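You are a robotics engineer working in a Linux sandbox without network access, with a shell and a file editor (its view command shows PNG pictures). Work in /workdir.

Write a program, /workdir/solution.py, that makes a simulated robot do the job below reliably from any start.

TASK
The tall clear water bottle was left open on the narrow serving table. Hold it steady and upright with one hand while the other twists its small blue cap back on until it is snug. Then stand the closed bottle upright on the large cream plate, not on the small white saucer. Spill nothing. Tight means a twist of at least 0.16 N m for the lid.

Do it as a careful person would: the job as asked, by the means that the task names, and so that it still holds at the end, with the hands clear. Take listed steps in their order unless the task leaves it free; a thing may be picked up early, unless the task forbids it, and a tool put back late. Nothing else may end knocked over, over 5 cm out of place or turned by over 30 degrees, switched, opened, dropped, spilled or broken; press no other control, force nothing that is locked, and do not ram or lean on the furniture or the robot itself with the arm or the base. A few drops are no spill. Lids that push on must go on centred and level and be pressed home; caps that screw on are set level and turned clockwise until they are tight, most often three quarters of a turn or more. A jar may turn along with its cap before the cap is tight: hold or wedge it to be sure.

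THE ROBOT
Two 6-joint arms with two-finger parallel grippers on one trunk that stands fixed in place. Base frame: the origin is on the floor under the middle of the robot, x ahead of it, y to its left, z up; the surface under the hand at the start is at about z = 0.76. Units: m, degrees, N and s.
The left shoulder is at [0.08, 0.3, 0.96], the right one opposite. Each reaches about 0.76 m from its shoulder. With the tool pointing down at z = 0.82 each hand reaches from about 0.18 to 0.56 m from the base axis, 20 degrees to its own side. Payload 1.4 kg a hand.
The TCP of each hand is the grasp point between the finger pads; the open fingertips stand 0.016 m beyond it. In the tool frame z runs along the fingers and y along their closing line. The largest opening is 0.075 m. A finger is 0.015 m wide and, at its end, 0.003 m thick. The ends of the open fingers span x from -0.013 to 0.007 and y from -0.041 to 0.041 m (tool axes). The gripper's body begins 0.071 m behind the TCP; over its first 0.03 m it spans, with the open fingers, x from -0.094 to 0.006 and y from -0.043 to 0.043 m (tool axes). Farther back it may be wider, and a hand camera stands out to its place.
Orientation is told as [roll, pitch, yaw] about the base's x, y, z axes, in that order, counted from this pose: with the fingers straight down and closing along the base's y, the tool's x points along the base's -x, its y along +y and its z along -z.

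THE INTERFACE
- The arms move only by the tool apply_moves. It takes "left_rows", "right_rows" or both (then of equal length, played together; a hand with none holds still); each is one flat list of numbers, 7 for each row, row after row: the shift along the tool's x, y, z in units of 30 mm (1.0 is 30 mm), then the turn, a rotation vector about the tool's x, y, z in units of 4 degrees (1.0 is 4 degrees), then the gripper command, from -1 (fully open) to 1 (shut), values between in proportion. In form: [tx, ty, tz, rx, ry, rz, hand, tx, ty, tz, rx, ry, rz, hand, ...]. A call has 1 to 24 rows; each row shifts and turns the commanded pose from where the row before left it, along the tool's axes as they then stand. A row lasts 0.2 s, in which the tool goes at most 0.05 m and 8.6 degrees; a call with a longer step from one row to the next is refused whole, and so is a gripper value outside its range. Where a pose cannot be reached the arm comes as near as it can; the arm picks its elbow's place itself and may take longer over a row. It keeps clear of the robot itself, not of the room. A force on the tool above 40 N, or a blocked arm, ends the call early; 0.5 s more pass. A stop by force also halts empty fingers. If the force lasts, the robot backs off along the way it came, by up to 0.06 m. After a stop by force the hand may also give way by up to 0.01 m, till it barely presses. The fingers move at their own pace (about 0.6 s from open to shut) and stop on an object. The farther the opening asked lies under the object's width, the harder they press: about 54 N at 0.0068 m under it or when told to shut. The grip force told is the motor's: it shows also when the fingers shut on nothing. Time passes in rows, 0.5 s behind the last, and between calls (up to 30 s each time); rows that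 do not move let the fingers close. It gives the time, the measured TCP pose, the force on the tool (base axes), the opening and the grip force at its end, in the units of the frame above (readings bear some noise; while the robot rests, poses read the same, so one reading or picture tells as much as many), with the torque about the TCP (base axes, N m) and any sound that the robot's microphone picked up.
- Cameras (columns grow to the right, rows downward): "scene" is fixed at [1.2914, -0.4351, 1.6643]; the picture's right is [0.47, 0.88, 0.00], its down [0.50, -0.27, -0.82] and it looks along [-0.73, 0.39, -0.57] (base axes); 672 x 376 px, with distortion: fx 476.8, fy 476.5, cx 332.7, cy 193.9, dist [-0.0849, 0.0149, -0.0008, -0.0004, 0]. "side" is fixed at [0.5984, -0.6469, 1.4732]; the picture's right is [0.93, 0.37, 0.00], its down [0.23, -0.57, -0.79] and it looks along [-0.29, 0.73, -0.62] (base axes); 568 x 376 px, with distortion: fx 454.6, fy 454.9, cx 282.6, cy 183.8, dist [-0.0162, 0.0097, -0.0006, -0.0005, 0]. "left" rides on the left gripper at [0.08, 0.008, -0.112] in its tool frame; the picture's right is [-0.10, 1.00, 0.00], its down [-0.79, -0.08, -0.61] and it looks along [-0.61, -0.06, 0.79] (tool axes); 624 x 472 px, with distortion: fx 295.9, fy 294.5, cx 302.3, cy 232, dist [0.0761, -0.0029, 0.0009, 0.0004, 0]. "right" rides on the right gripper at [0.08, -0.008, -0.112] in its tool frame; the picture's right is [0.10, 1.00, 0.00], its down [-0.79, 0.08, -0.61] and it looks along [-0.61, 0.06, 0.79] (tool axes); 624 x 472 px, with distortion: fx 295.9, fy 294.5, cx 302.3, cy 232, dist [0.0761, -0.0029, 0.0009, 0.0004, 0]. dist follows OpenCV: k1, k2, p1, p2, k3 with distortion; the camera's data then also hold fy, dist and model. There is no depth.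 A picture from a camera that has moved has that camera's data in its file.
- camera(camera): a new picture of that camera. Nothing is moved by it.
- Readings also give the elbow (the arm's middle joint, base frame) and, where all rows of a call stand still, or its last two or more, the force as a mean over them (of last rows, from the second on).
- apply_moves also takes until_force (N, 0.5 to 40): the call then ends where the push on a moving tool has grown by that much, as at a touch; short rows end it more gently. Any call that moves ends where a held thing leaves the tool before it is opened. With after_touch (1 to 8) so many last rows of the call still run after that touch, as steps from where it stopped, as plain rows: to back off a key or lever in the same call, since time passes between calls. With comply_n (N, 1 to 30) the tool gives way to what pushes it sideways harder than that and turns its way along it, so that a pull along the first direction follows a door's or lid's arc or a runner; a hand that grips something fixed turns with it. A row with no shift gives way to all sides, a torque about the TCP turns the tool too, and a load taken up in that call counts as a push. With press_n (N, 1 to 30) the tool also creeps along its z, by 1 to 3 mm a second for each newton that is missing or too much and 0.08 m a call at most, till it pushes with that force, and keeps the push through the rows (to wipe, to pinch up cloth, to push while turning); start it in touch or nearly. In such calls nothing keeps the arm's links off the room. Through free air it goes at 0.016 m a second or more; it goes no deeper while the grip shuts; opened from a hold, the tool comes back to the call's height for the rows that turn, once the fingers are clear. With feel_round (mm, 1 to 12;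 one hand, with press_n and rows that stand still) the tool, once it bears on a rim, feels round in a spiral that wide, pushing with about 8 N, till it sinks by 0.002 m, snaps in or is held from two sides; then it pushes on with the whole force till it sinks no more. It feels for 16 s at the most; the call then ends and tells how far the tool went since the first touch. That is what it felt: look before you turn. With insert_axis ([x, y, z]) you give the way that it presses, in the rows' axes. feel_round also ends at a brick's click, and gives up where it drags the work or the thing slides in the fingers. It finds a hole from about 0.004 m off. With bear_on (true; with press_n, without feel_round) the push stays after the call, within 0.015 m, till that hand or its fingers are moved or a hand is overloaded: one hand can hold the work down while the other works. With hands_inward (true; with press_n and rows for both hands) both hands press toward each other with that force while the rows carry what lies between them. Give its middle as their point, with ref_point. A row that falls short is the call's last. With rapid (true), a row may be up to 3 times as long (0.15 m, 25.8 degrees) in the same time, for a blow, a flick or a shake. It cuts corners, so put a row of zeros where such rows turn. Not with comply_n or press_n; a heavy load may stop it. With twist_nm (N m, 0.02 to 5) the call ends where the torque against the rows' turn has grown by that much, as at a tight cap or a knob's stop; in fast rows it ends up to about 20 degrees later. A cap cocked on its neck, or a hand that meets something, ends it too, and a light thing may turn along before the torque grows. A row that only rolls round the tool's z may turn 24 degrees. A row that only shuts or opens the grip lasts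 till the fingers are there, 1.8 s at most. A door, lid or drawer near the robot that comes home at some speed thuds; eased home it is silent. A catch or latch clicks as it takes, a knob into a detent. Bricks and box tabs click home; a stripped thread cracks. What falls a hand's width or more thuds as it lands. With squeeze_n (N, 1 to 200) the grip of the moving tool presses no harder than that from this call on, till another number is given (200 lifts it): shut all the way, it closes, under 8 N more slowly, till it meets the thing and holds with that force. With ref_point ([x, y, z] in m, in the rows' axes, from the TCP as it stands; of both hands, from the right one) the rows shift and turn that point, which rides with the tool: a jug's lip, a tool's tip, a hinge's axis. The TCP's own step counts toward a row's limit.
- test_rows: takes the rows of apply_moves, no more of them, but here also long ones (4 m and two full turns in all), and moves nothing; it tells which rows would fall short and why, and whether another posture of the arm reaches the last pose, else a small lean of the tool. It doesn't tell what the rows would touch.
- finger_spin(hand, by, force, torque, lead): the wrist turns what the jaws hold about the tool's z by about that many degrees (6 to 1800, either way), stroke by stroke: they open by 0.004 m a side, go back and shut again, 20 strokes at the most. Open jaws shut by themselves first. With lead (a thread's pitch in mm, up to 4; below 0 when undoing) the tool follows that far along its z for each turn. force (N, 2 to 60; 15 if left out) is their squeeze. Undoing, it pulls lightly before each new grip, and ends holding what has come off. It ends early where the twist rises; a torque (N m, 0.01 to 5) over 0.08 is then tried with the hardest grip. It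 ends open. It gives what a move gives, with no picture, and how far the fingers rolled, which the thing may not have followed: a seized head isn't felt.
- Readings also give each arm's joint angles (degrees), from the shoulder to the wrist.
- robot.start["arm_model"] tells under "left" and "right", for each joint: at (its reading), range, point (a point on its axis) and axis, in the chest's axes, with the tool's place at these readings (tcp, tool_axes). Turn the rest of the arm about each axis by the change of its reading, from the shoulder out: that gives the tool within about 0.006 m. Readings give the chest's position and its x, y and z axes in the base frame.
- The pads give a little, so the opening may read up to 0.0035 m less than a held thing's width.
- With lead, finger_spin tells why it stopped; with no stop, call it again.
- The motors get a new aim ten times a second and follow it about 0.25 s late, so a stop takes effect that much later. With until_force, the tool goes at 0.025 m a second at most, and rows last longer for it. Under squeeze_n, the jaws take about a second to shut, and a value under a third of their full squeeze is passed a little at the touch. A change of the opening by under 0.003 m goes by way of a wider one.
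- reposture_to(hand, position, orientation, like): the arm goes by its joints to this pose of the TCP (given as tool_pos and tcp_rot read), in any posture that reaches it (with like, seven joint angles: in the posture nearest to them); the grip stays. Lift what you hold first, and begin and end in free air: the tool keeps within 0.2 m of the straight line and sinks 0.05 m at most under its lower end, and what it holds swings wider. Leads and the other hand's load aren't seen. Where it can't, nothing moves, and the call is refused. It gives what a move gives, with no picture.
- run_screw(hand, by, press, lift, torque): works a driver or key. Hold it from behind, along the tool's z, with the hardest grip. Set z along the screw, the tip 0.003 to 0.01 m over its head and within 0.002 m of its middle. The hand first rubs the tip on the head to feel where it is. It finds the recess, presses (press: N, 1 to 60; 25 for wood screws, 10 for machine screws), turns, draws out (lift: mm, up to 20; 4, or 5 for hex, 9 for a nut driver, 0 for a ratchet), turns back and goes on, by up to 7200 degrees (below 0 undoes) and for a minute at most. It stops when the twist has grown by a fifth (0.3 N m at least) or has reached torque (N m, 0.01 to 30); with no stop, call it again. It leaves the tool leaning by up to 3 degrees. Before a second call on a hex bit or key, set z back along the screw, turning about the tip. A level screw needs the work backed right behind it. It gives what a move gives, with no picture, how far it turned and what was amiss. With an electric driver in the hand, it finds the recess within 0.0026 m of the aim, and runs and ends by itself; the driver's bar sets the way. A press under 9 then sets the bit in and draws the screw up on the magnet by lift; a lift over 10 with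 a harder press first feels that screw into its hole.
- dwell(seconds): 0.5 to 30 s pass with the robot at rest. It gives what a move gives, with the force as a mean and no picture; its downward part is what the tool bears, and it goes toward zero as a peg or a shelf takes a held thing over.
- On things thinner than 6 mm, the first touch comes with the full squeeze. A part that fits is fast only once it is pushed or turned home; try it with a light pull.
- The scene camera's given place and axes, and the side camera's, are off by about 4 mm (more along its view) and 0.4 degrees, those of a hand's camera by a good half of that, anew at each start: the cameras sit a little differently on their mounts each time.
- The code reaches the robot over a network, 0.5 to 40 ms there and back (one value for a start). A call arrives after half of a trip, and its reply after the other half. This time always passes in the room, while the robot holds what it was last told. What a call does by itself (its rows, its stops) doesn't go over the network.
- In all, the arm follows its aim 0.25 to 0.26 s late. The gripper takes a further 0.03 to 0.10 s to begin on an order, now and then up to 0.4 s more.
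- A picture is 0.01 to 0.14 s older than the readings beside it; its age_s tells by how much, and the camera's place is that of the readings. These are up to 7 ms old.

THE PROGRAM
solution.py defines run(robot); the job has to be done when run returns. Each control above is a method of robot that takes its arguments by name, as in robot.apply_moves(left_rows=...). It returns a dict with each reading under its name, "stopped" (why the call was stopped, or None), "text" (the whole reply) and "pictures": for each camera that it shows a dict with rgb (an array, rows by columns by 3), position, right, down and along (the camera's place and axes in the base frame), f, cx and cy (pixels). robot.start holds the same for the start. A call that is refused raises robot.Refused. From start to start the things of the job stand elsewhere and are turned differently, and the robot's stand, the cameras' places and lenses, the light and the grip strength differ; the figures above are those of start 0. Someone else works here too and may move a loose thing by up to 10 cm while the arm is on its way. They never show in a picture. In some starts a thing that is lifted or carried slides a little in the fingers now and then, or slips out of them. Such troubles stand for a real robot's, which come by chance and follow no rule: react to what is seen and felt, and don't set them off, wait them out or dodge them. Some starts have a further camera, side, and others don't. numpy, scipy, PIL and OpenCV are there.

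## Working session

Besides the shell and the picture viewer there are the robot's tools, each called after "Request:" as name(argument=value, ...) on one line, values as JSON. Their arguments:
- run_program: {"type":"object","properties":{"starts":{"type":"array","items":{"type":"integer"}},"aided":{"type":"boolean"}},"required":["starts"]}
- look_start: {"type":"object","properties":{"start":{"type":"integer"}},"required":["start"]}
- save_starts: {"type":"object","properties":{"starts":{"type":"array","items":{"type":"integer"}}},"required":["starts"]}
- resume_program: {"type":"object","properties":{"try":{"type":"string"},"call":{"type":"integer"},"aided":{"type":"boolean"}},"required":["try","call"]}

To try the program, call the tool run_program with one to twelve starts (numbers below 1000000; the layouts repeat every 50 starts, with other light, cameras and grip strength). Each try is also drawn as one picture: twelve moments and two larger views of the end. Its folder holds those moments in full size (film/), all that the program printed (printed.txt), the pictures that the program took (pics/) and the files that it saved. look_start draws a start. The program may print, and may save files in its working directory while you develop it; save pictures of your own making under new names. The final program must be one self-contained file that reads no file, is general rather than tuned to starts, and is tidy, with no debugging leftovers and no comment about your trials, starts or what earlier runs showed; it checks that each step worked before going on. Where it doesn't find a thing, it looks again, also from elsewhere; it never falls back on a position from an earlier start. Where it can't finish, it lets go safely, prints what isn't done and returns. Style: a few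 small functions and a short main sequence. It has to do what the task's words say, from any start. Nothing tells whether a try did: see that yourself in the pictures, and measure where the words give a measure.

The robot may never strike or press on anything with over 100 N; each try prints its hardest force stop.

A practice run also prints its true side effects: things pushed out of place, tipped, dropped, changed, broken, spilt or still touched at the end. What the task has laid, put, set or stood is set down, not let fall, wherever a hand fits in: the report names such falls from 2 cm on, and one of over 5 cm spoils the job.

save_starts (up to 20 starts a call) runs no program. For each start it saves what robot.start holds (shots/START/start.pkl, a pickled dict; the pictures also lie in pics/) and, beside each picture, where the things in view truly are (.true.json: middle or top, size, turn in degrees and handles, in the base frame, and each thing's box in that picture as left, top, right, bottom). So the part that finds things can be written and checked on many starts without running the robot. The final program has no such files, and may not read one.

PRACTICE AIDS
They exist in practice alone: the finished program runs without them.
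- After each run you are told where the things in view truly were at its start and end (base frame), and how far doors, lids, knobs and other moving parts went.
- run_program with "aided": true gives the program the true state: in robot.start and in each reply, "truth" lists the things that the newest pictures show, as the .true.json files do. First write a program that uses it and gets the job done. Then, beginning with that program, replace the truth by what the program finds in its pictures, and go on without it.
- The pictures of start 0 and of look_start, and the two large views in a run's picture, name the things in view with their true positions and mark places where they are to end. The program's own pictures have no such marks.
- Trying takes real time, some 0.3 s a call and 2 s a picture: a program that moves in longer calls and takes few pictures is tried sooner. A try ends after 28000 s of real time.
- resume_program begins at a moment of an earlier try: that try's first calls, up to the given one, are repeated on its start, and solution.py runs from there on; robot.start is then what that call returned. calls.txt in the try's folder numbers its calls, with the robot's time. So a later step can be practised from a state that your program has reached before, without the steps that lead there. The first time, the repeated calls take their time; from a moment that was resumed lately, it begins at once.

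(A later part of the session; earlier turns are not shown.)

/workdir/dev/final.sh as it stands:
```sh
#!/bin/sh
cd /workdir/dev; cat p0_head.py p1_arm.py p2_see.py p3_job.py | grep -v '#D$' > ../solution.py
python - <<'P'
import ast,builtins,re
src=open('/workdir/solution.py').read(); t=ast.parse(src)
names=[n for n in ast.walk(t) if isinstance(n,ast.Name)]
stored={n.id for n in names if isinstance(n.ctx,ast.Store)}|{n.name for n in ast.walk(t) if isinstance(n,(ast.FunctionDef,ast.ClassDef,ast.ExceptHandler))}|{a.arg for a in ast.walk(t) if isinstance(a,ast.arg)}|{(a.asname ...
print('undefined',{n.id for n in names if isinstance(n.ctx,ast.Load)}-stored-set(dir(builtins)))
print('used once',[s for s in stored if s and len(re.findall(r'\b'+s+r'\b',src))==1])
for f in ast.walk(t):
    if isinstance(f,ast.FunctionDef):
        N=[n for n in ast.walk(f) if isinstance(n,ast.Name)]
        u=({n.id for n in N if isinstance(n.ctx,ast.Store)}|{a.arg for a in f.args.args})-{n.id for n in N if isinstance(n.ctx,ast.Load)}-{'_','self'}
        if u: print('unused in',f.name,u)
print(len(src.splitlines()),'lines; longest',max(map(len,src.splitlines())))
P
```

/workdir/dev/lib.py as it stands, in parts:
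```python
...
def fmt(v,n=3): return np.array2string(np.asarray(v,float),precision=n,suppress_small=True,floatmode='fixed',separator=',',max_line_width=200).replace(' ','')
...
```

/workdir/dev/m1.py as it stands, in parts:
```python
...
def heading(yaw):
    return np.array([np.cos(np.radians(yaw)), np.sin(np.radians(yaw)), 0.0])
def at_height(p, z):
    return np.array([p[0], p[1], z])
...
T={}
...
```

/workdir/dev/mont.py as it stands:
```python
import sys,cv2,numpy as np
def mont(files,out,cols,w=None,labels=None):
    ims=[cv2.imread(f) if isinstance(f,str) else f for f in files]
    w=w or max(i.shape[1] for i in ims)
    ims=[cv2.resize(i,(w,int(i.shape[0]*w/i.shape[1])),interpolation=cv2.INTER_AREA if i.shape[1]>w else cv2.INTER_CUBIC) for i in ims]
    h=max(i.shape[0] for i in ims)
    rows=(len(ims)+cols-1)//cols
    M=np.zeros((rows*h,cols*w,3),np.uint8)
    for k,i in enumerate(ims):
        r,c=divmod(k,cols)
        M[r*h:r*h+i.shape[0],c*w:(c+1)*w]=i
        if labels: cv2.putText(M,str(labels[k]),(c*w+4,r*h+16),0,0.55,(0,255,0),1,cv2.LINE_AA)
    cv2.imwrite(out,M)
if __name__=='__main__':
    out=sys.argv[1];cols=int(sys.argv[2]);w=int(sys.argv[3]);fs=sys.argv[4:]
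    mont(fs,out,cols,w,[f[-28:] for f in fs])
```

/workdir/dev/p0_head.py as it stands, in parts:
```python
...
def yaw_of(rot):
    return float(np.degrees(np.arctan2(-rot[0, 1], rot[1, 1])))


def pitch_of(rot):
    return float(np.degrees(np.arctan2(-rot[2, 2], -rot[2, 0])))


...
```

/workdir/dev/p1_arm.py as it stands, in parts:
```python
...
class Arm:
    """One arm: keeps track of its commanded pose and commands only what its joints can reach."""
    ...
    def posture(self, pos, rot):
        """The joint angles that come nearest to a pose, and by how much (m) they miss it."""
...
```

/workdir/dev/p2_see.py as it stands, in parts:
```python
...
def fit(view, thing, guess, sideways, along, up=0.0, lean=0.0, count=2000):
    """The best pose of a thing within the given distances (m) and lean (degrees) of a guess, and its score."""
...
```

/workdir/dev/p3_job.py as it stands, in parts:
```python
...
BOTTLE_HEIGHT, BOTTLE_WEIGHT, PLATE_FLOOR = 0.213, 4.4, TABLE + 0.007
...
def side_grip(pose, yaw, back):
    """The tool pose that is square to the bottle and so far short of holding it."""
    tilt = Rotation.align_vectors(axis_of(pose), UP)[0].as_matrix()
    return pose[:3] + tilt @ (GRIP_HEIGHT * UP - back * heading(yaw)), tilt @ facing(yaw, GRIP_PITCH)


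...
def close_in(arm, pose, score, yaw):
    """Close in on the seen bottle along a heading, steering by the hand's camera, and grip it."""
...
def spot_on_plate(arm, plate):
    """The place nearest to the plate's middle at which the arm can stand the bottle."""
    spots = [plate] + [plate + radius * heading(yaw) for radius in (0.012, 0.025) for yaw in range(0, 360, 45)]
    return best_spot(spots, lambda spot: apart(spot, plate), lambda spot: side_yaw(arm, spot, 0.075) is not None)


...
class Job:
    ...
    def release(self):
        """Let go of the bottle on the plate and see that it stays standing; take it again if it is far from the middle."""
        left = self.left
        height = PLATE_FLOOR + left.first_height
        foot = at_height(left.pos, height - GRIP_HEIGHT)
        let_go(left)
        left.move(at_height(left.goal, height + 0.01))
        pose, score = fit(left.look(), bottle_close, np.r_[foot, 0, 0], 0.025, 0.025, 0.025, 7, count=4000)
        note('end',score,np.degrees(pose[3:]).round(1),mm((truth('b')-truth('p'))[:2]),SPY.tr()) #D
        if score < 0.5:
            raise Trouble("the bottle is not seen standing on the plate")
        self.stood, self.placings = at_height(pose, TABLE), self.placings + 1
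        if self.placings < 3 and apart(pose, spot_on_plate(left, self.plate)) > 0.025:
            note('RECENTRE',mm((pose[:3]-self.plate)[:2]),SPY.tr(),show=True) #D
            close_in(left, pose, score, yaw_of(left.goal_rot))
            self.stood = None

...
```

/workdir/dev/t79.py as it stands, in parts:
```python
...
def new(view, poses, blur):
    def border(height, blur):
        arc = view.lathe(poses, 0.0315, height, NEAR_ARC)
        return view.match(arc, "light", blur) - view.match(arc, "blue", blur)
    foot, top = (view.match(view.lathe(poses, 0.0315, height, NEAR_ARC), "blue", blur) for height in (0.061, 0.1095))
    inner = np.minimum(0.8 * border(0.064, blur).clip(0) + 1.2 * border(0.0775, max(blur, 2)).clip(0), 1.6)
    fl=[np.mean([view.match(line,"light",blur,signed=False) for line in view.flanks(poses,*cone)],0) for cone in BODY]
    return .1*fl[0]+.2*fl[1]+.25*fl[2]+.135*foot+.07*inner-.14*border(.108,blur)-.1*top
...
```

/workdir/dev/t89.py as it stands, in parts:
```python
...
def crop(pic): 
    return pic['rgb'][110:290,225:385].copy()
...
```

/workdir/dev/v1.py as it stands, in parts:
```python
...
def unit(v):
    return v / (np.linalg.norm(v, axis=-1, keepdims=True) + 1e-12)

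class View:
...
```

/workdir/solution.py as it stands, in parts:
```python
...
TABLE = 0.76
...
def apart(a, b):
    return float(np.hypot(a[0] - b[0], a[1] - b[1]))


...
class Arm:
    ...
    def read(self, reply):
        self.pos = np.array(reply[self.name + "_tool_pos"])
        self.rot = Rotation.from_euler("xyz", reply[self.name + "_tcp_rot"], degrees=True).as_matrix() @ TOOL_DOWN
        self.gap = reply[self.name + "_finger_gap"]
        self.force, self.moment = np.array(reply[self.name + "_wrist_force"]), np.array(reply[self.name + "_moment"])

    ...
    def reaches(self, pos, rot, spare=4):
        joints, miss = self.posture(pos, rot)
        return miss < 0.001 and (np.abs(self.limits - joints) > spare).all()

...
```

View /workdir/dev/o.png

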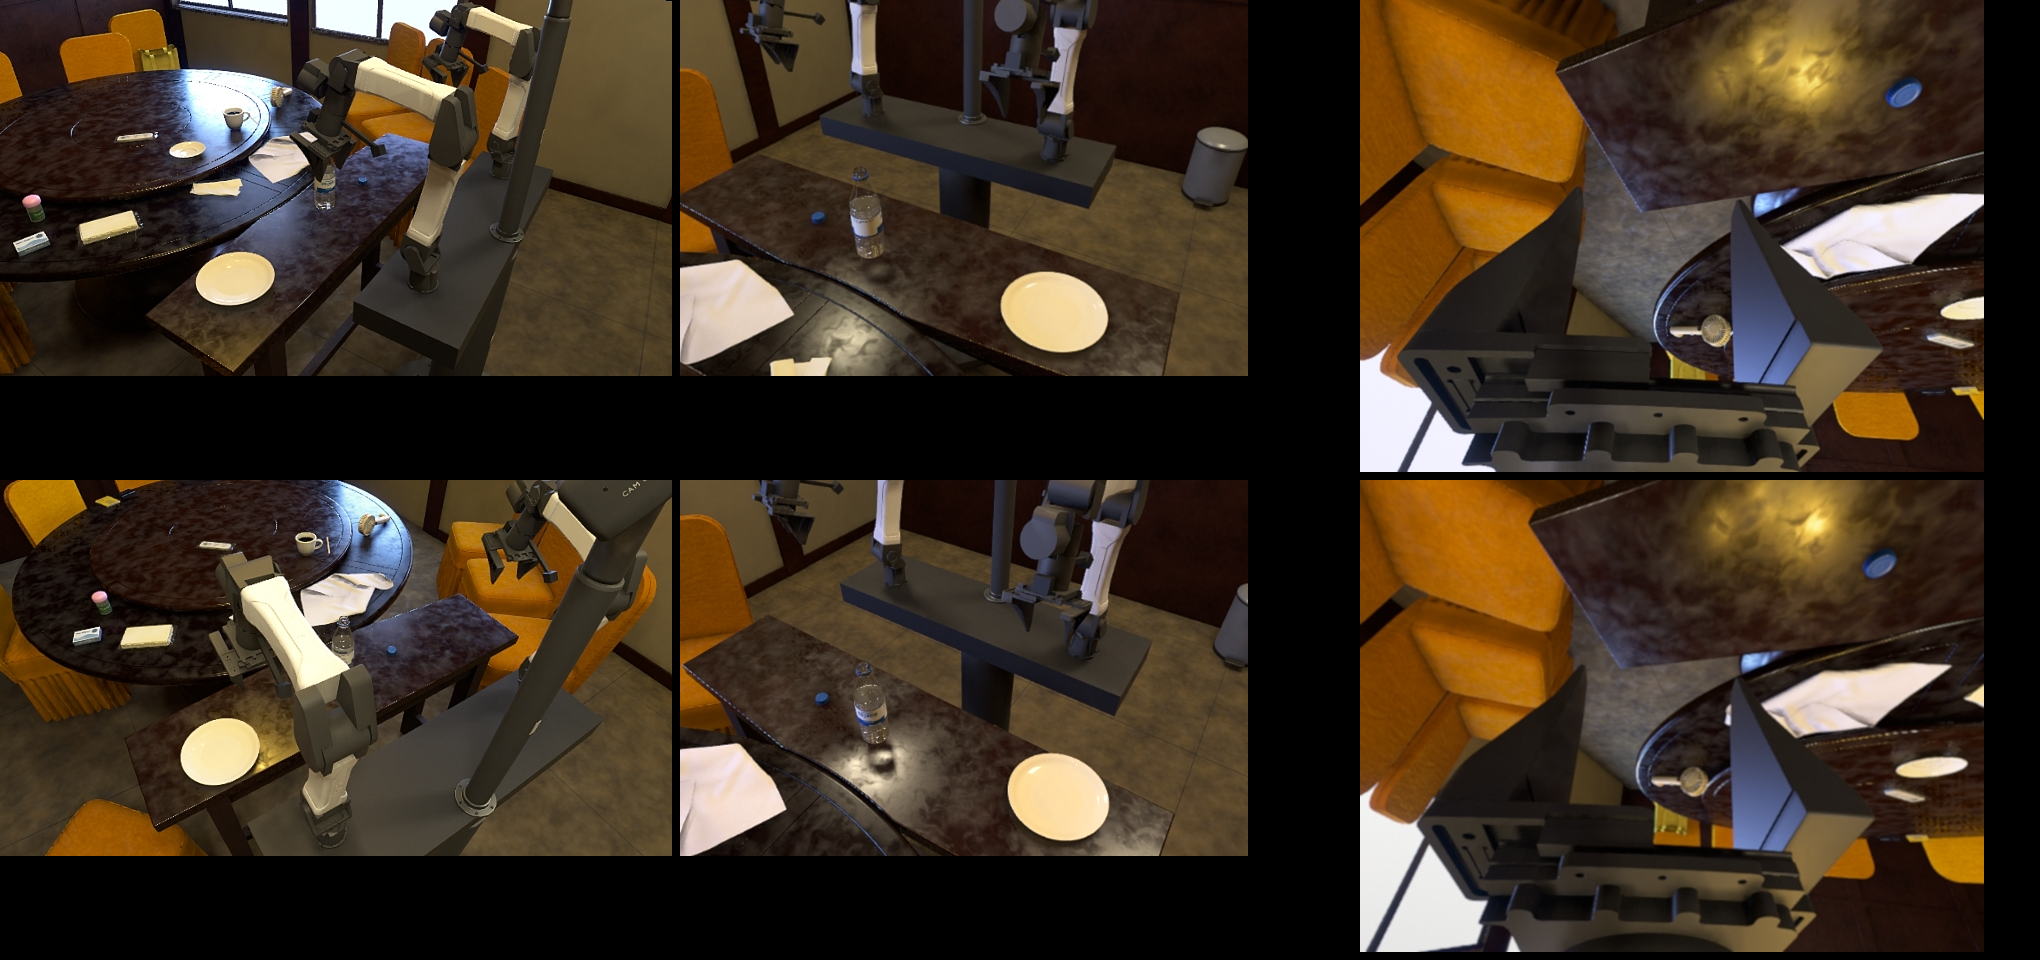

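```bash
cd /workdir/dev; cat > t108.py <<'E'
from lib import *
exec(compile("".join(l for l in open("/workdir/dev/p3_job.py") if not l.rstrip().endswith("#D")),"p3","exec"))
import json
for f,px in(('096_start9022/pics/009_side',(18,69)),('095_start9008/pics/009_side',(28,35))):
    d=json.load(open(f'/workdir/runs/{f}.json')); A=np.array([d[k] for k in('right','down','along')])
    ray=np.array([(px[0]-d['cx'])/d['f'],(px[1]-d['cy'])/d['f'],1])@A; o=np.array(d['position'])
    tip=np.array([.257,-.477,1.06]); t=(tip-o)@unit(ray)
    print(f,'sight line to chair top at y=-0.5,-0.7:',[fmt(o+ray*(y-o[1])/ray[1]) for y in(-.5,-.7)],'passes parked tip at',fmt(o+t*unit(ray)-tip))
C,S=pickle.load(open('/workdir/runs/098_start9046/calls.pkl','rb'))
class Rb: start=S
L=Arm(Rb,'left'); print(L.limits)
p0=S['pictures']['left']; A0=np.array([p0[k] for k in('right','down','along')]); M=A0@L.rot; off=L.rot.T@(np.array(p0['position'])-L.pos)
for n in(375,383):
    d=json.load(open(f'/workdir/runs/094_start9046/pics/{n}_left.json')); A=np.array([d[k] for k in('right','down','along')])
    rot=Rotation.from_matrix(A.T@M).as_matrix(); pos=np.array(d['position'])-rot@off
    print(n,fmt(pos),yaw_of(rot),pitch_of(rot),fmt(L.posture(pos,rot)[0],1))
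from PIL import Image
d['rgb']=np.array(Image.open('/workdir/runs/094_start9046/pics/383_left.png').convert('RGB'))
yaw=yaw_of(rot); foot=at_height(pos+.075*heading(yaw),PLATE_FLOOR)
pose,score=fit(View(d),bottle_close,np.r_[foot,0,0],.025,.025,.025,7,count=4000); print(fmt(pose),score)
for back in(.085,.055,.03,0):
    p,r=side_grip(pose,yaw,back); j,m=L.posture(p,r); print(back,fmt(p),round(pitch_of(r),1),fmt(j,1),round(m*1e3,1),'cam',fmt(p+r@off))
E
python t108.py
```

```text
096_start9022/pics/009_side sight line to chair top at y=-0.5,-0.7: ['[0.459,-0.500,1.085]', '[0.340,-0.700,1.020]'] passes parked tip at [0.159,-0.095,0.002]
095_start9008/pics/009_side sight line to chair top at y=-0.5,-0.7: ['[0.429,-0.500,1.144]', '[0.331,-0.700,1.063]'] passes parked tip at [0.139,-0.091,0.056]
[[-145.  -85.   38.  -85.    5. -115.]
 [ 170.  115.  172.   85.  175.  115.]]Traceback (most recent call last):
  File "/workdir/dev/t108.py", line 12, in <module>
    p0=S['pictures']['left']; A0=np.array([p0[k] for k in('right','down','along')]); M=A0@L.rot; off=L.rot.T@(np.array(p0['position'])-L.pos)
       ~^^^^^^^^^^^^
KeyError: 'pictures'
```

```bash
cd /workdir/dev; sed -i "s|p0=S\['pictures'\]\['left'\];|p0=json.load(open('/workdir/runs/098_start9046/pics/000_left.json'));|" t108.py; python t108.py; cd ..; python3 - <<'E'
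from PIL import Image
o=Image.new('RGB',(1400,700))
o.paste(Image.open('runs/096_start9022/pics/008_scene.png').crop((400,0,600,200)).resize((700,700),Image.BICUBIC),(0,0))
o.paste(Image.open('runs/096_start9022/pics/009_side.png').crop((0,0,200,200)).resize((700,700),Image.BICUBIC),(700,0))
o.save('dev/o.png')
E
```

```text
096_start9022/pics/009_side sight line to chair top at y=-0.5,-0.7: ['[0.459,-0.500,1.085]', '[0.340,-0.700,1.020]'] passes parked tip at [0.159,-0.095,0.002]
095_start9008/pics/009_side sight line to chair top at y=-0.5,-0.7: ['[0.429,-0.500,1.144]', '[0.331,-0.700,1.063]'] passes parked tip at [0.139,-0.091,0.056]
[[-145.  -85.   38.  -85.    5. -115.]
 [ 170.  115.  172.   85.  175.  115.]]
375 [0.127,0.579,0.916] 121.88314871545252 17.76783871716813 [-47.6,-13.1,154.1,-2.1,156.1,48.1]
383 [0.167,0.515,0.877] 121.804651657406 18.19664098498226 [-26.9,4.8,144.6,43.4,161.3,105.6]
[0.148,0.557,0.774,-0.001,-0.008] 1.0312554836273193
0.085 [0.192,0.484,0.863] 16.6 [-21.2,12.6,140.8,50.3,159.5,115.0] 23.5 cam [0.254,0.370,0.819]
0.055 [0.176,0.510,0.863] 16.6 [-24.0,13.5,141.2,48.9,161.7,115.0] 1.4 cam [0.239,0.395,0.820]
0.03 [0.163,0.531,0.863] 16.6 [-30.5,7.5,146.9,29.6,163.3,94.5] 0.0 cam [0.225,0.416,0.820]
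0 [0.147,0.557,0.863] 16.6 [-38.7,2.6,154.4,0.9,162.0,67.2] 0.0 cam [0.210,0.442,0.820]
```

View /workdir/dev/o.png

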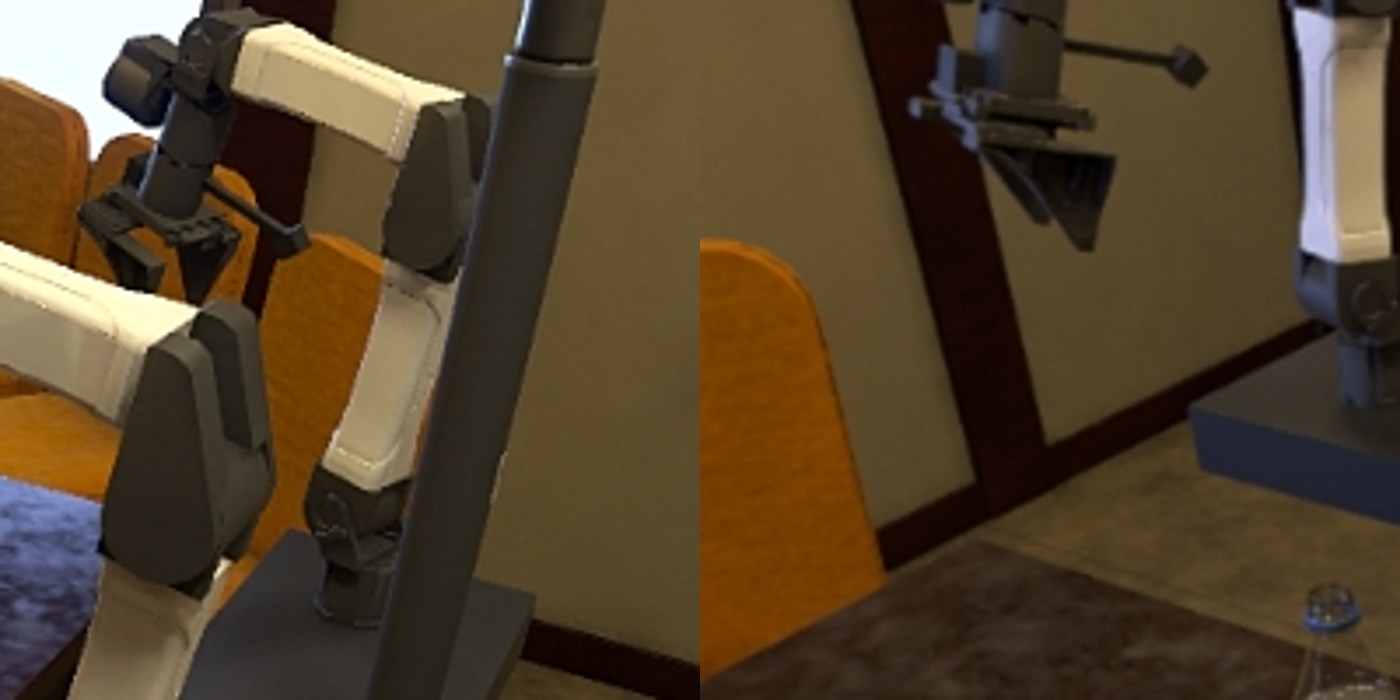

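```bash
cd /workdir/dev; python3 - <<'E'
s=open('p3_job.py').read()
s=s.replace('''        self.stood, self.placings = at_height(pose, TABLE), self.placings + 1
        if self.placings < 3 and apart(pose, spot_on_plate(left, self.plate)) > 0.025:
''','''        self.stood, self.placings, yaw = at_height(pose, TABLE), self.placings + 1, yaw_of(left.goal_rot)
        off_centre = apart(pose, spot_on_plate(left, self.plate)) > 0.025
        if off_centre and self.placings < 3 and left.reaches(*side_grip(pose, yaw, 0.085), 0):
''')
s=s.replace('''close_in(left, pose, score, yaw_of(left.goal_rot))''','''close_in(left, pose, score, yaw)''')
open('p3_job.py','w').write(s)
E
./final.sh; cp ../solution.py final_v6.py; diff final_v5.py final_v6.py
```

```text
undefined set()
used once []
1063 lines; longest 131
429c429
<     yaw = {"left": 0, "right": -20}[arm.name] if yaw is None else yaw
---
>     yaw = {"left": 0, "right": -45}[arm.name] if yaw is None else yaw
906a907
>             park(left)
996,998c997,1000
<         self.stood, self.placings = at_height(pose, TABLE), self.placings + 1
<         if self.placings < 3 and apart(pose, spot_on_plate(left, self.plate)) > 0.025:
<             close_in(left, pose, score, yaw_of(left.goal_rot))
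---
>         self.stood, self.placings, yaw = at_height(pose, TABLE), self.placings + 1, yaw_of(left.goal_rot)
>         off_centre = apart(pose, spot_on_plate(left, self.plate)) > 0.025
>         if off_centre and self.placings < 3 and left.reaches(*side_grip(pose, yaw, 0.085), 0):
>             close_in(left, pose, score, yaw)
```

Request:
run_program(starts=[9047,9048,10041,10037,10022,10044,10026,10016,10046,10042,10029,10012])

```text
start 9047: the program ran to its end; ended at 213 s after 205 calls; force stops 0; side effects: none; picture: runs/100_start9047/film.png
truly, at the start (base frame, m): water bottle middle [0.453, -0.025, 0.866], turned 49.0 degrees; side plate middle [0.457, 0.233, 0.77], turned -46.0 degrees; lid middle [0.48, -0.254, 0.766], turned -90.0 degrees; cloth napkin middle [0.823, -0.251, 0.768]
truly, at the end (base frame, m): water bottle middle [0.455, 0.226, 0.873], turned 109.0 degrees; side plate middle [0.457, 0.233, 0.77], turned -46.0 degrees; lid middle [0.455, 0.226, 0.976], turned 89.0 degrees
The cap is tight after 270 degrees, with 0.46 N m at the wrist.
Done: the closed bottle stands on the plate.

start 9048: the program ran to its end; ended at 278 s after 252 calls; force stops 0; side effects: none; picture: runs/100_start9048/film.png
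truly, at the start (base frame, m): water bottle middle [0.529, -0.364, 0.866], turned -20.0 degrees; side plate middle [0.547, 0.19, 0.77], turned -74.0 degrees; lid middle [0.53, -0.56, 0.766], turned -90.0 degrees
truly, at the end (base frame, m): water bottle middle [0.553, 0.196, 0.873], turned 38.0 degrees; side plate middle [0.547, 0.19, 0.77], turned -74.0 degrees; lid middle [0.553, 0.196, 0.976], turned 83.0 degrees
The cap is tight after 270 degrees, with 0.42 N m at the wrist.
Done: the closed bottle stands on the plate.

start 10041: the program ran to its end; ended at 220 s after 193 calls; force stops 0; side effects: none; picture: runs/100_start10041/film.png
truly, at the start (base frame, m): water bottle middle [0.421, -0.32, 0.866], turned 132.0 degrees; side plate middle [0.465, 0.063, 0.77], turned -4.0 degrees; lid middle [0.48, -0.435, 0.766], turned -90.0 degrees
truly, at the end (base frame, m): water bottle middle [0.462, 0.061, 0.873], turned 163.0 degrees; side plate middle [0.465, 0.063, 0.77], turned -4.0 degrees; lid middle [0.462, 0.061, 0.976], turned 58.0 degrees
The cap is tight after 270 degrees, with 0.56 N m at the wrist.
Done: the closed bottle stands on the plate.

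start 10037: the program ran to its end; ended at 240 s after 212 calls; force stops 0; side effects: none; picture: runs/100_start10037/film.png
truly, at the start (base frame, m): water bottle middle [0.388, -0.299, 0.866], turned 78.0 degrees; side plate middle [0.502, 0.114, 0.77], turned 162.0 degrees; lid middle [0.53, -0.497, 0.766], turned -90.0 degrees; cloth napkin middle [0.873, -0.251, 0.768]
truly, at the end (base frame, m): water bottle middle [0.513, 0.115, 0.873], turned 113.0 degrees; side plate middle [0.502, 0.114, 0.77], turned 162.0 degrees; lid middle [0.513, 0.115, 0.976], turned 73.0 degrees
The cap is tight after 276 degrees, with 0.52 N m at the wrist.
Done: the closed bottle stands on the plate.

start 10022: the program ran to its end; ended at 286 s after 281 calls; force stops 0; side effects: none; picture: runs/100_start10022/film.png
truly, at the start (base frame, m): water bottle middle [0.51, 0.033, 0.866], turned -123.0 degrees; side plate middle [0.495, 0.46, 0.77], turned -11.0 degrees; lid middle [0.48, -0.155, 0.766], turned -90.0 degrees
truly, at the end (base frame, m): water bottle middle [0.502, 0.467, 0.873], turned -82.0 degrees; side plate middle [0.495, 0.46, 0.77], turned -11.0 degrees; lid middle [0.502, 0.467, 0.976], turned 69.0 degrees
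The cap is tight after 275 degrees, with 0.54 N m at the wrist.
Trouble: the bottle slipped in the hand
Done: the closed bottle stands on the plate.

start 10044: the program ran to its end; ended at 299 s after 267 calls; force stops 0; side effects: none; picture: runs/100_start10044/film.png
truly, at the start (base frame, m): water bottle middle [0.345, -0.586, 0.866], turned -7.0 degrees; side plate middle [0.395, 0.091, 0.77], turned -115.0 degrees; lid middle [0.43, -0.539, 0.766], turned -90.0 degrees
truly, at the end (base frame, m): water bottle middle [0.398, 0.077, 0.873], turned 83.0 degrees; side plate middle [0.395, 0.091, 0.77], turned -115.0 degrees; lid middle [0.398, 0.077, 0.976], turned 60.0 degrees
The cap is tight after 273 degrees, with 0.58 N m at the wrist.
Trouble: the bottle slipped in the hand
Done: the closed bottle stands on the plate.

start 10026: the program ran to its end; ended at 258 s after 229 calls; force stops 0; side effects: none; picture: runs/100_start10026/film.png
truly, at the start (base frame, m): water bottle middle [0.37, -0.515, 0.866], turned -73.0 degrees; side plate middle [0.495, 0.108, 0.77], turned 55.0 degrees; lid middle [0.48, -0.567, 0.766], turned -90.0 degrees
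truly, at the end (base frame, m): water bottle middle [0.502, 0.114, 0.873], turned 9.0 degrees; side plate middle [0.495, 0.108, 0.77], turned 55.0 degrees; lid middle [0.502, 0.114, 0.976], turned 87.0 degrees
The cap is tight after 277 degrees, with 0.49 N m at the wrist.
Done: the closed bottle stands on the plate.

start 10016: the program ran to its end; ended at 280 s after 243 calls; force stops 0; side effects: none; picture: runs/100_start10016/film.png
truly, at the start (base frame, m): water bottle middle [0.409, -0.434, 0.866], turned -38.0 degrees; side plate middle [0.55, 0.225, 0.77], turned -83.0 degrees; lid middle [0.53, -0.494, 0.766], turned -90.0 degrees
truly, at the end (base frame, m): water bottle middle [0.556, 0.217, 0.873], turned 40.0 degrees; side plate middle [0.55, 0.225, 0.77], turned -83.0 degrees; lid middle [0.556, 0.217, 0.976], turned 79.0 degrees
The cap is tight after 273 degrees, with 0.59 N m at the wrist.
Done: the closed bottle stands on the plate.

start 10046: the program ran to its end; ended at 500 s after 444 calls; force stops 0; side effects: none; picture: runs/100_start10046/film.png
truly, at the start (base frame, m): water bottle middle [0.467, 0.014, 0.866], turned -110.0 degrees; side plate middle [0.124, 0.58, 0.77], turned -2.0 degrees; lid middle [0.617, 0.062, 0.766], turned -45.0 degrees; cloth napkin middle [0.759, 0.405, 0.768]; paper tissue middle [0.533, 0.69, 0.763]
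truly, at the end (base frame, m): water bottle middle [0.132, 0.565, 0.873], turned 44.0 degrees; side plate middle [0.124, 0.58, 0.77], turned -2.0 degrees; lid middle [0.132, 0.565, 0.976], turned 178.0 degrees
Trouble: the bottle's neck is not where it should be
Trouble: the bottle's neck is not where it should be
The cap is tight after 274 degrees, with 0.67 N m at the wrist.
Done: the closed bottle stands on the plate.

start 10042: the program ran to its end; ended at 202 s after 181 calls; force stops 0; side effects: none; picture: runs/100_start10042/film.png
truly, at the start (base frame, m): water bottle middle [0.46, -0.292, 0.866], turned -130.0 degrees; side plate middle [0.389, 0.248, 0.77], turned -4.0 degrees; lid middle [0.43, -0.498, 0.766], turned -90.0 degrees
truly, at the end (base frame, m): water bottle middle [0.388, 0.264, 0.873], turned -37.0 degrees; side plate middle [0.389, 0.248, 0.77], turned -3.0 degrees; lid middle [0.388, 0.264, 0.976], turned 146.0 degrees
The cap is tight after 269 degrees, with 0.60 N m at the wrist.
Done: the closed bottle stands on the plate.

start 10029: the program ran to its end; ended at 243 s after 212 calls; force stops 0; side effects: none; picture: runs/100_start10029/film.png
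truly, at the start (base frame, m): water bottle middle [0.47, -0.31, 0.866], turned -20.0 degrees; side plate middle [0.399, 0.143, 0.77], turned 176.0 degrees; lid middle [0.48, -0.446, 0.766], turned -90.0 degrees
truly, at the end (base frame, m): water bottle middle [0.398, 0.135, 0.873], turned -9.0 degrees; side plate middle [0.399, 0.143, 0.77], turned 176.0 degrees; lid middle [0.398, 0.135, 0.976], turned 28.0 degrees
The cap is tight after 277 degrees, with 0.53 N m at the wrist.
Done: the closed bottle stands on the plate.

start 10012: the program ran to its end; ended at 267 s after 224 calls; force stops 0; side effects: none; picture: runs/100_start10012/film.png
truly, at the start (base frame, m): water bottle middle [0.46, -0.382, 0.866], turned 79.0 degrees; side plate middle [0.538, 0.247, 0.77], turned 93.0 degrees; lid middle [0.48, -0.466, 0.766], turned -90.0 degrees
truly, at the end (base frame, m): water bottle middle [0.559, 0.231, 0.873], turned 125.0 degrees; side plate middle [0.538, 0.247, 0.77], turned 93.0 degrees; lid middle [0.559, 0.231, 0.976], turned 72.0 degrees
The cap is tight after 274 degrees, with 0.43 N m at the wrist.
Done: the closed bottle stands on the plate.
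```

```bash
cd /workdir/dev; cat pm.py; ls ../runs/100_start10046/pics | grep right.png | tr '\n' ' '; python pm.py 100_start10046 6 320 60 330 right
```

```text
import sys,glob,cv2,numpy as np; sys.path.insert(0,'/workdir/dev')
from mont import mont
run=sys.argv[1]; cols=int(sys.argv[2]); w=int(sys.argv[3]); a,b=int(sys.argv[4]),int(sys.argv[5]); cam=sys.argv[6]
box=eval(sys.argv[7]) if len(sys.argv)>7 else None
F=[f for f in sorted(glob.glob(f'/workdir/runs/{run}/pics/*_{cam}.png')) if a<=int(f.split('/')[-1][:3])<=b]
ims=[cv2.imread(f) for f in F]
if box: ims=[im[box[1]:box[3],box[0]:box[2]] for im in ims]
mont([(255*(im/255)**.65).astype(np.uint8) for im in ims],'/workdir/dev/o.png',cols,w,[f.split('/')[-1][:-4] for f in F]);print(len(F))
000_right.png 011_right.png 014_right.png 016_right.png 063_right.png 066_right.png 071_right.png 077_right.png 089_right.png 090_right.png 096_right.png 101_right.png 111_right.png 115_right.png 119_right.png 126_right.png 129_right.png 134_right.png 138_right.png 144_right.png 151_right.png 168_right.png 170_right.png 174_right.png 180_right.png 192_right.png 193_right.png 197_right.png 200_right.png 209_right.png 215_right.png 220_right.png 238_right.png 241_right.png 245_right.png 250_right.png 262_right.png 263_right.png 267_right.png 272_right.png 281_right.png 285_right.png 291_right.png 297_right.png 302_right.png 307_right.png 312_right.png 324_right.png 328_right.png 334_right.png 339_right.png 346_right.png 350_right.png 356_right.png 361_right.png 372_right.png 382_right.png 387_right.png 392_right.png 404_right.png 409_right.png 414_right.png 45
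```

View /workdir/dev/o.png

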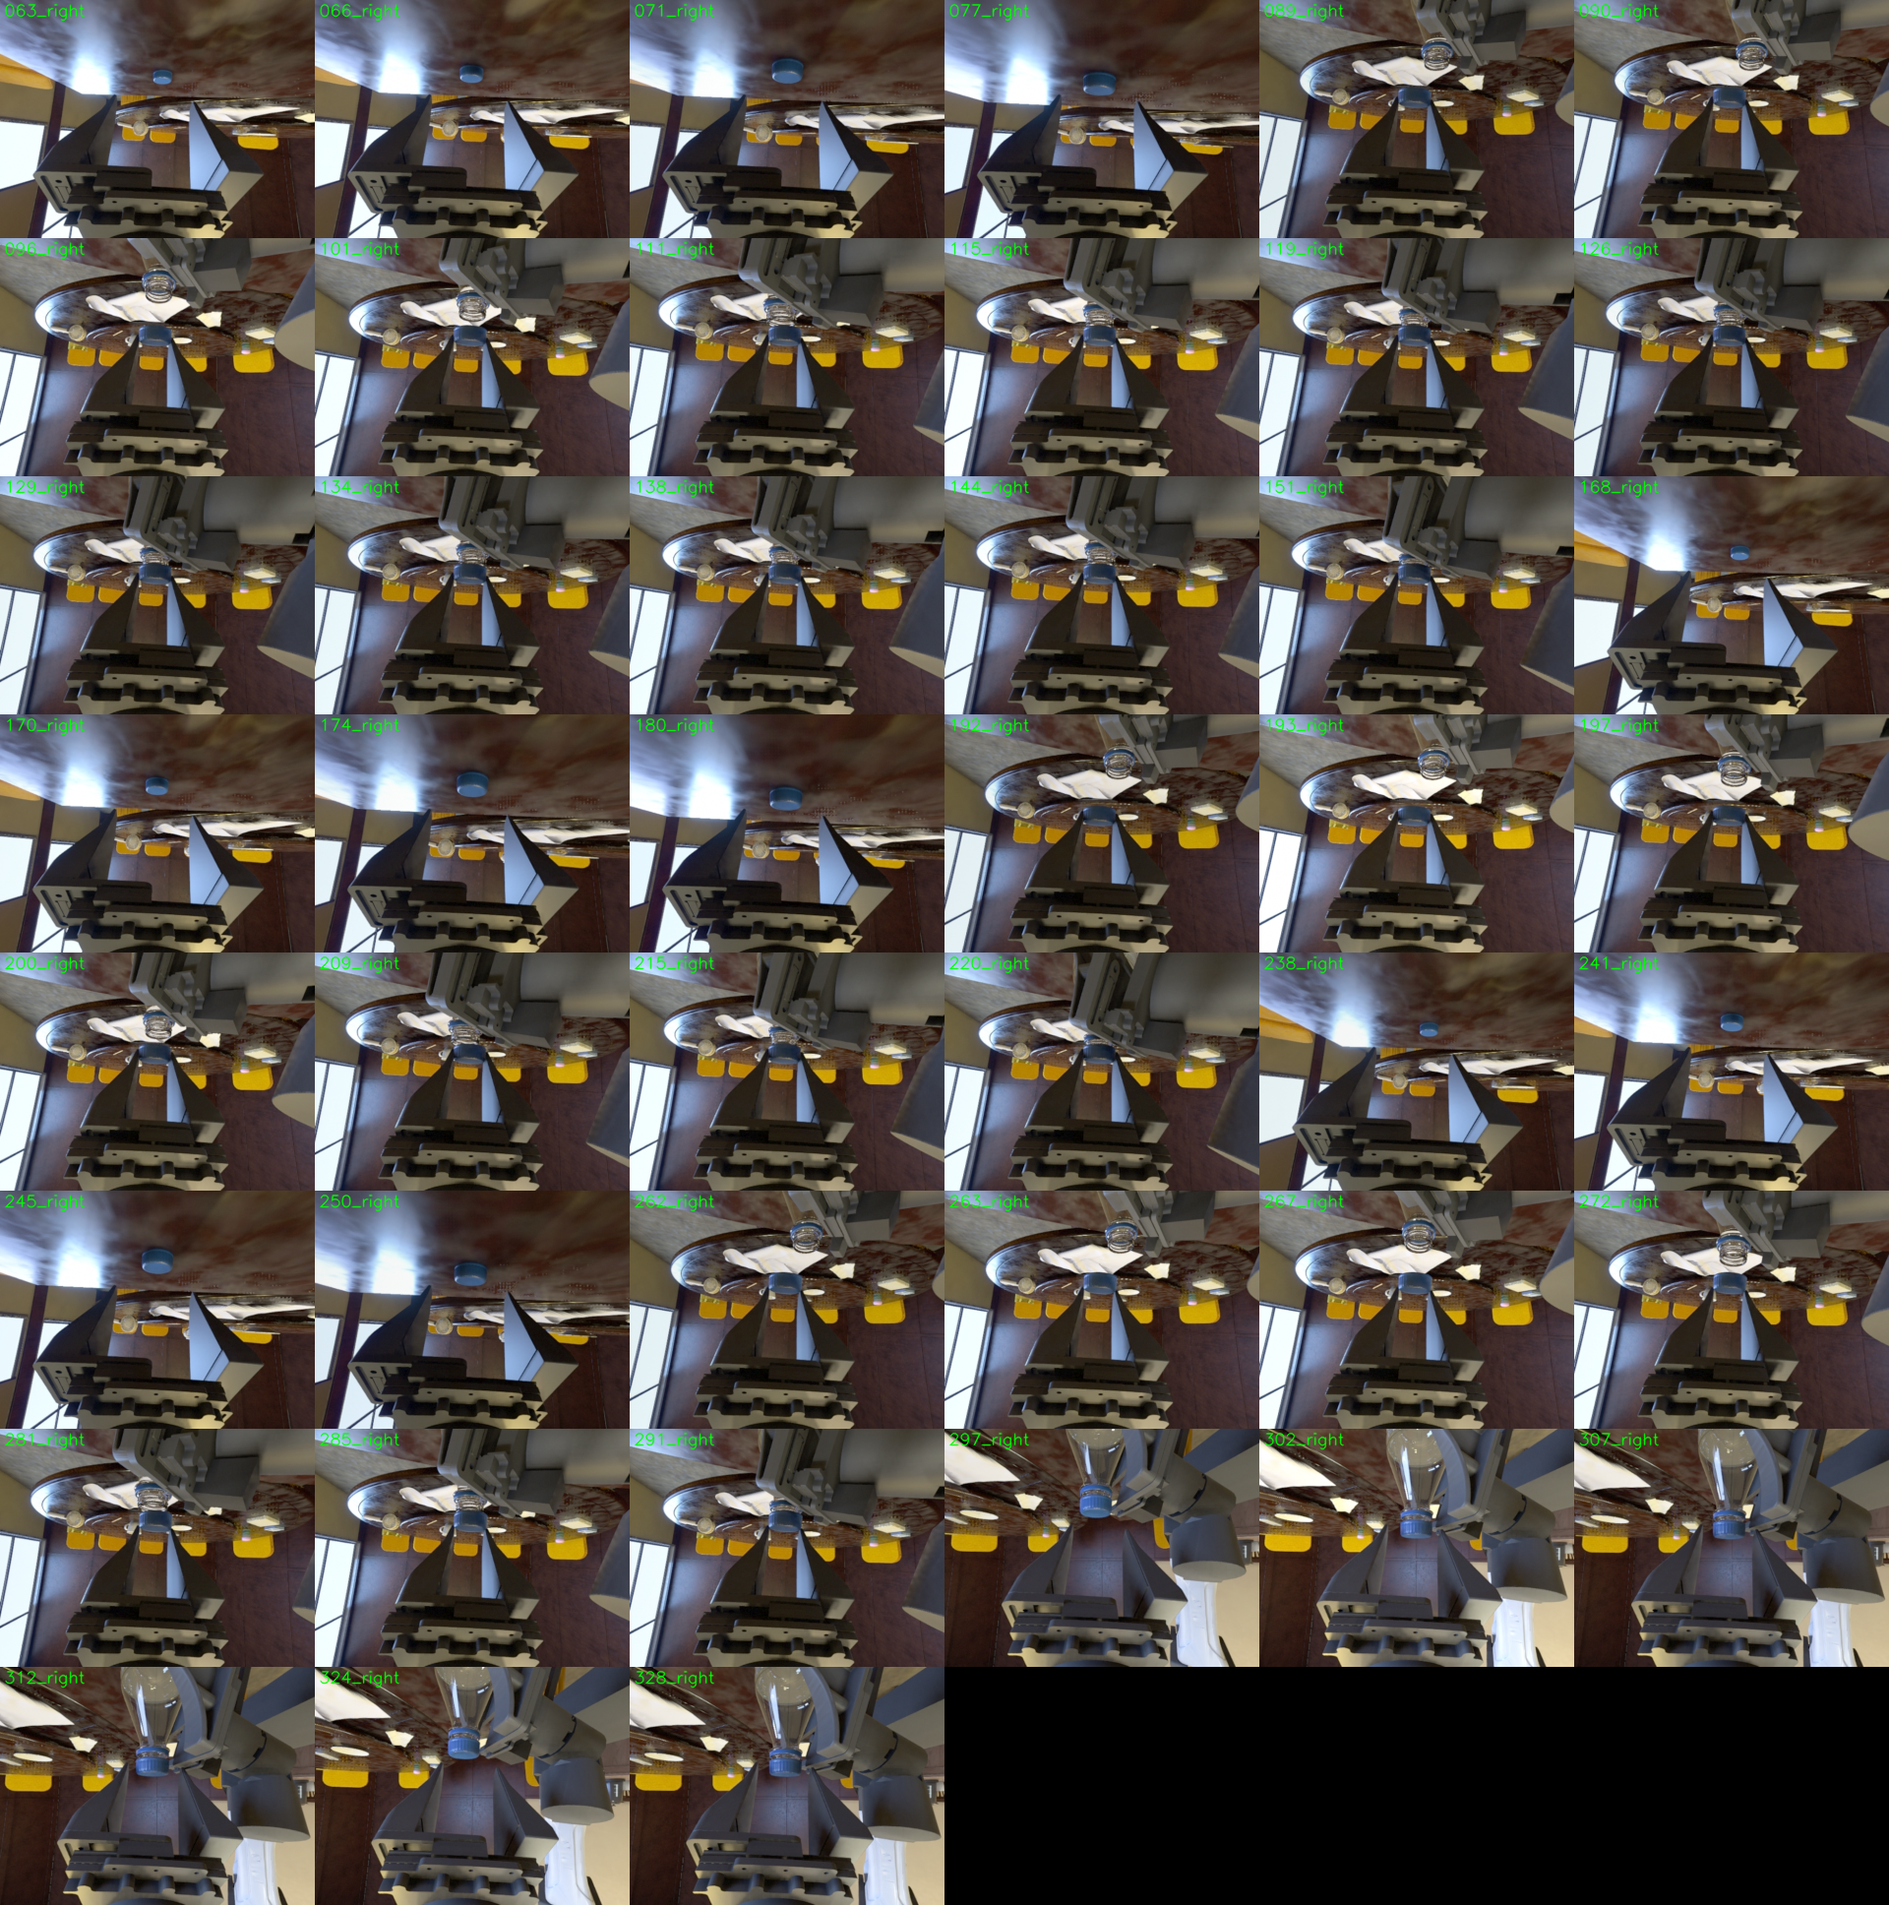

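Request:
run_program(starts=[10000,10001,10002,10003,10004,10005,10006,10007,10008,10009,10010,10011])

```text
start 10000: the program ran to its end; ended at 247 s after 226 calls; force stops 0; side effects: none; picture: runs/101_start10000/film.png
truly, at the start (base frame, m): water bottle middle [0.449, -0.039, 0.866], turned -11.0 degrees; side plate middle [0.448, 0.275, 0.77], turned -150.0 degrees; lid middle [0.48, -0.221, 0.766], turned -90.0 degrees; cloth napkin middle [0.823, -0.251, 0.768]
truly, at the end (base frame, m): water bottle middle [0.455, 0.27, 0.873], turned 61.0 degrees; side plate middle [0.448, 0.275, 0.77], turned -150.0 degrees; lid middle [0.455, 0.27, 0.976], turned 97.0 degrees
The cap is tight after 272 degrees, with 0.43 N m at the wrist.
Trouble: the bottle slipped in the hand
Done: the closed bottle stands on the plate.

start 10001: the program ran to its end; ended at 220 s after 197 calls; force stops 0; side effects: none; picture: runs/101_start10001/film.png
truly, at the start (base frame, m): water bottle middle [0.442, -0.275, 0.866], turned 6.0 degrees; side plate middle [0.414, 0.141, 0.77], turned 5.0 degrees; lid middle [0.438, -0.34, 0.766], turned -90.0 degrees
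truly, at the end (base frame, m): water bottle middle [0.421, 0.153, 0.873], turned 67.0 degrees; side plate middle [0.414, 0.141, 0.77], turned 5.0 degrees; lid middle [0.421, 0.153, 0.976], turned 84.0 degrees
The cap is tight after 282 degrees, with 0.62 N m at the wrist.
Done: the closed bottle stands on the plate.

start 10002: the program ran to its end; ended at 327 s after 291 calls; force stops 0; side effects: none; picture: runs/101_start10002/film.png
truly, at the start (base frame, m): water bottle middle [0.504, -0.282, 0.866], turned 118.0 degrees; side plate middle [0.582, 0.335, 0.77], turned 47.0 degrees; lid middle [0.63, -0.293, 0.766], turned -90.0 degrees
truly, at the end (base frame, m): water bottle middle [0.588, 0.328, 0.873], turned 138.0 degrees; side plate middle [0.582, 0.335, 0.77], turned 47.0 degrees; lid middle [0.588, 0.328, 0.976], turned 53.0 degrees
Trouble: the bottle has slid down in the hand
The cap is tight after 272 degrees, with 0.66 N m at the wrist.
Done: the closed bottle stands on the plate.

start 10003: the program ran to its end; ended at 249 s after 226 calls; force stops 0; side effects: none; picture: runs/101_start10003/film.png
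truly, at the start (base frame, m): water bottle middle [0.526, -0.334, 0.866], turned -32.0 degrees; side plate middle [0.442, 0.163, 0.77], turned 81.0 degrees; lid middle [0.48, -0.46, 0.766], turned -90.0 degrees
truly, at the end (base frame, m): water bottle middle [0.461, 0.169, 0.873], turned 72.0 degrees; side plate middle [0.442, 0.163, 0.77], turned 82.0 degrees; lid middle [0.461, 0.169, 0.976], turned 99.0 degrees
The cap is tight after 277 degrees, with 0.50 N m at the wrist.
Done: the closed bottle stands on the plate.

start 10004: the program ran to its end; ended at 338 s after 306 calls; force stops 0; side effects: none; picture: runs/101_start10004/film.png
truly, at the start (base frame, m): water bottle middle [0.545, -0.158, 0.866], turned -19.0 degrees; side plate middle [0.447, 0.268, 0.77], turned -80.0 degrees; lid middle [0.53, -0.246, 0.766], turned -90.0 degrees
truly, at the end (base frame, m): water bottle middle [0.438, 0.267, 0.873], turned 47.0 degrees; side plate middle [0.447, 0.268, 0.77], turned -80.0 degrees; lid middle [0.438, 0.267, 0.976], turned 86.0 degrees
Trouble: the cap was not gripped
Trouble: not everything was found on the table
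Trouble: not everything was found on the table
The cap is tight after 274 degrees, with 0.54 N m at the wrist.
Done: the closed bottle stands on the plate.

start 10005: the program ran to its end; ended at 237 s after 212 calls; force stops 0; side effects: none; picture: runs/101_start10005/film.png
truly, at the start (base frame, m): water bottle middle [0.349, -0.174, 0.866], turned -25.0 degrees; side plate middle [0.471, 0.247, 0.77], turned -7.0 degrees; lid middle [0.409, -0.29, 0.766], turned -90.0 degrees
truly, at the end (base frame, m): water bottle middle [0.474, 0.256, 0.873], turned 43.0 degrees; side plate middle [0.471, 0.247, 0.77], turned -7.0 degrees; lid middle [0.474, 0.256, 0.976], turned 96.0 degrees
The cap is tight after 277 degrees, with 0.60 N m at the wrist.
Done: the closed bottle stands on the plate.

start 10006: the program ran to its end; ended at 288 s after 271 calls; force stops 0; side effects: none; picture: runs/101_start10006/film.png
truly, at the start (base frame, m): water bottle middle [0.504, -0.232, 0.866], turned -104.0 degrees; side plate middle [0.603, 0.249, 0.77], turned 142.0 degrees; lid middle [0.63, -0.267, 0.766], turned -90.0 degrees
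truly, at the end (base frame, m): water bottle middle [0.61, 0.257, 0.873], turned -53.0 degrees; side plate middle [0.603, 0.249, 0.77], turned 142.0 degrees; lid middle [0.61, 0.257, 0.976], turned 55.0 degrees
Trouble: the bottle slipped in the hand
Trouble: the bottle slipped in the hand
The cap is tight after 270 degrees, with 0.46 N m at the wrist.
Done: the closed bottle stands on the plate.

start 10007: the program ran to its end; ended at 217 s after 191 calls; force stops 0; side effects: none; picture: runs/101_start10007/film.png
truly, at the start (base frame, m): water bottle middle [0.351, -0.138, 0.866], turned -115.0 degrees; side plate middle [0.511, 0.396, 0.77], turned 1.0 degrees; lid middle [0.48, -0.284, 0.766], turned -90.0 degrees; cloth napkin middle [0.823, -0.251, 0.768]
truly, at the end (base frame, m): water bottle middle [0.512, 0.383, 0.873], turned -48.0 degrees; side plate middle [0.511, 0.396, 0.77], turned 1.0 degrees; lid middle [0.512, 0.383, 0.976], turned 94.0 degrees
The cap is tight after 275 degrees, with 0.49 N m at the wrist.
Done: the closed bottle stands on the plate.

start 10008: the program ran to its end; ended at 238 s after 225 calls; force stops 0; side effects: none; picture: runs/101_start10008/film.png
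truly, at the start (base frame, m): water bottle middle [0.487, -0.011, 0.866], turned 119.0 degrees; side plate middle [0.412, 0.409, 0.77], turned -75.0 degrees; lid middle [0.48, -0.195, 0.766], turned -90.0 degrees; cloth napkin middle [0.823, -0.251, 0.768]
truly, at the end (base frame, m): water bottle middle [0.408, 0.404, 0.873], turned -157.0 degrees; side plate middle [0.412, 0.409, 0.77], turned -75.0 degrees; lid middle [0.408, 0.404, 0.976], turned 103.0 degrees
The cap is tight after 271 degrees, with 0.59 N m at the wrist.
Done: the closed bottle stands on the plate.

start 10009: the program ran to its end; ended at 218 s after 209 calls; force stops 0; side effects: none; picture: runs/101_start10009/film.png
truly, at the start (base frame, m): water bottle middle [0.435, -0.035, 0.866], turned -164.0 degrees; side plate middle [0.533, 0.281, 0.77], turned 113.0 degrees; lid middle [0.53, -0.243, 0.766], turned -90.0 degrees
truly, at the end (base frame, m): water bottle middle [0.541, 0.278, 0.873], turned -125.0 degrees; side plate middle [0.533, 0.281, 0.77], turned 113.0 degrees; lid middle [0.541, 0.278, 0.976], turned 67.0 degrees
The cap is tight after 274 degrees, with 0.54 N m at the wrist.
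Done: the closed bottle stands on the plate.

start 10010: the program ran to its end; ended at 207 s after 192 calls; force stops 0; side effects: none; picture: runs/101_start10010/film.png
truly, at the start (base frame, m): water bottle middle [0.425, -0.112, 0.866], turned 140.0 degrees; side plate middle [0.531, 0.149, 0.77], turned -124.0 degrees; lid middle [0.52, -0.34, 0.766], turned -90.0 degrees; cloth napkin middle [0.823, -0.251, 0.768]
truly, at the end (base frame, m): water bottle middle [0.532, 0.146, 0.873], turned 169.0 degrees; side plate middle [0.531, 0.149, 0.77], turned -124.0 degrees; lid middle [0.532, 0.146, 0.976], turned 58.0 degrees
The cap is tight after 269 degrees, with 0.62 N m at the wrist.
Done: the closed bottle stands on the plate.

start 10011: the program ran to its end; ended at 321 s after 286 calls; force stops 0; side effects: none; picture: runs/101_start10011/film.png
truly, at the start (base frame, m): water bottle middle [0.51, -0.323, 0.866], turned -159.0 degrees; side plate middle [0.524, 0.272, 0.77], turned 148.0 degrees; lid middle [0.601, -0.39, 0.766], turned -90.0 degrees
truly, at the end (base frame, m): water bottle middle [0.523, 0.271, 0.873], turned -109.0 degrees; side plate middle [0.524, 0.272, 0.77], turned 148.0 degrees; lid middle [0.523, 0.271, 0.976], turned 80.0 degrees
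The cap is tight after 269 degrees, with 0.43 N m at the wrist.
Trouble: the bottle slipped in the hand
Trouble: the bottle slipped in the hand
Done: the closed bottle stands on the plate.
```

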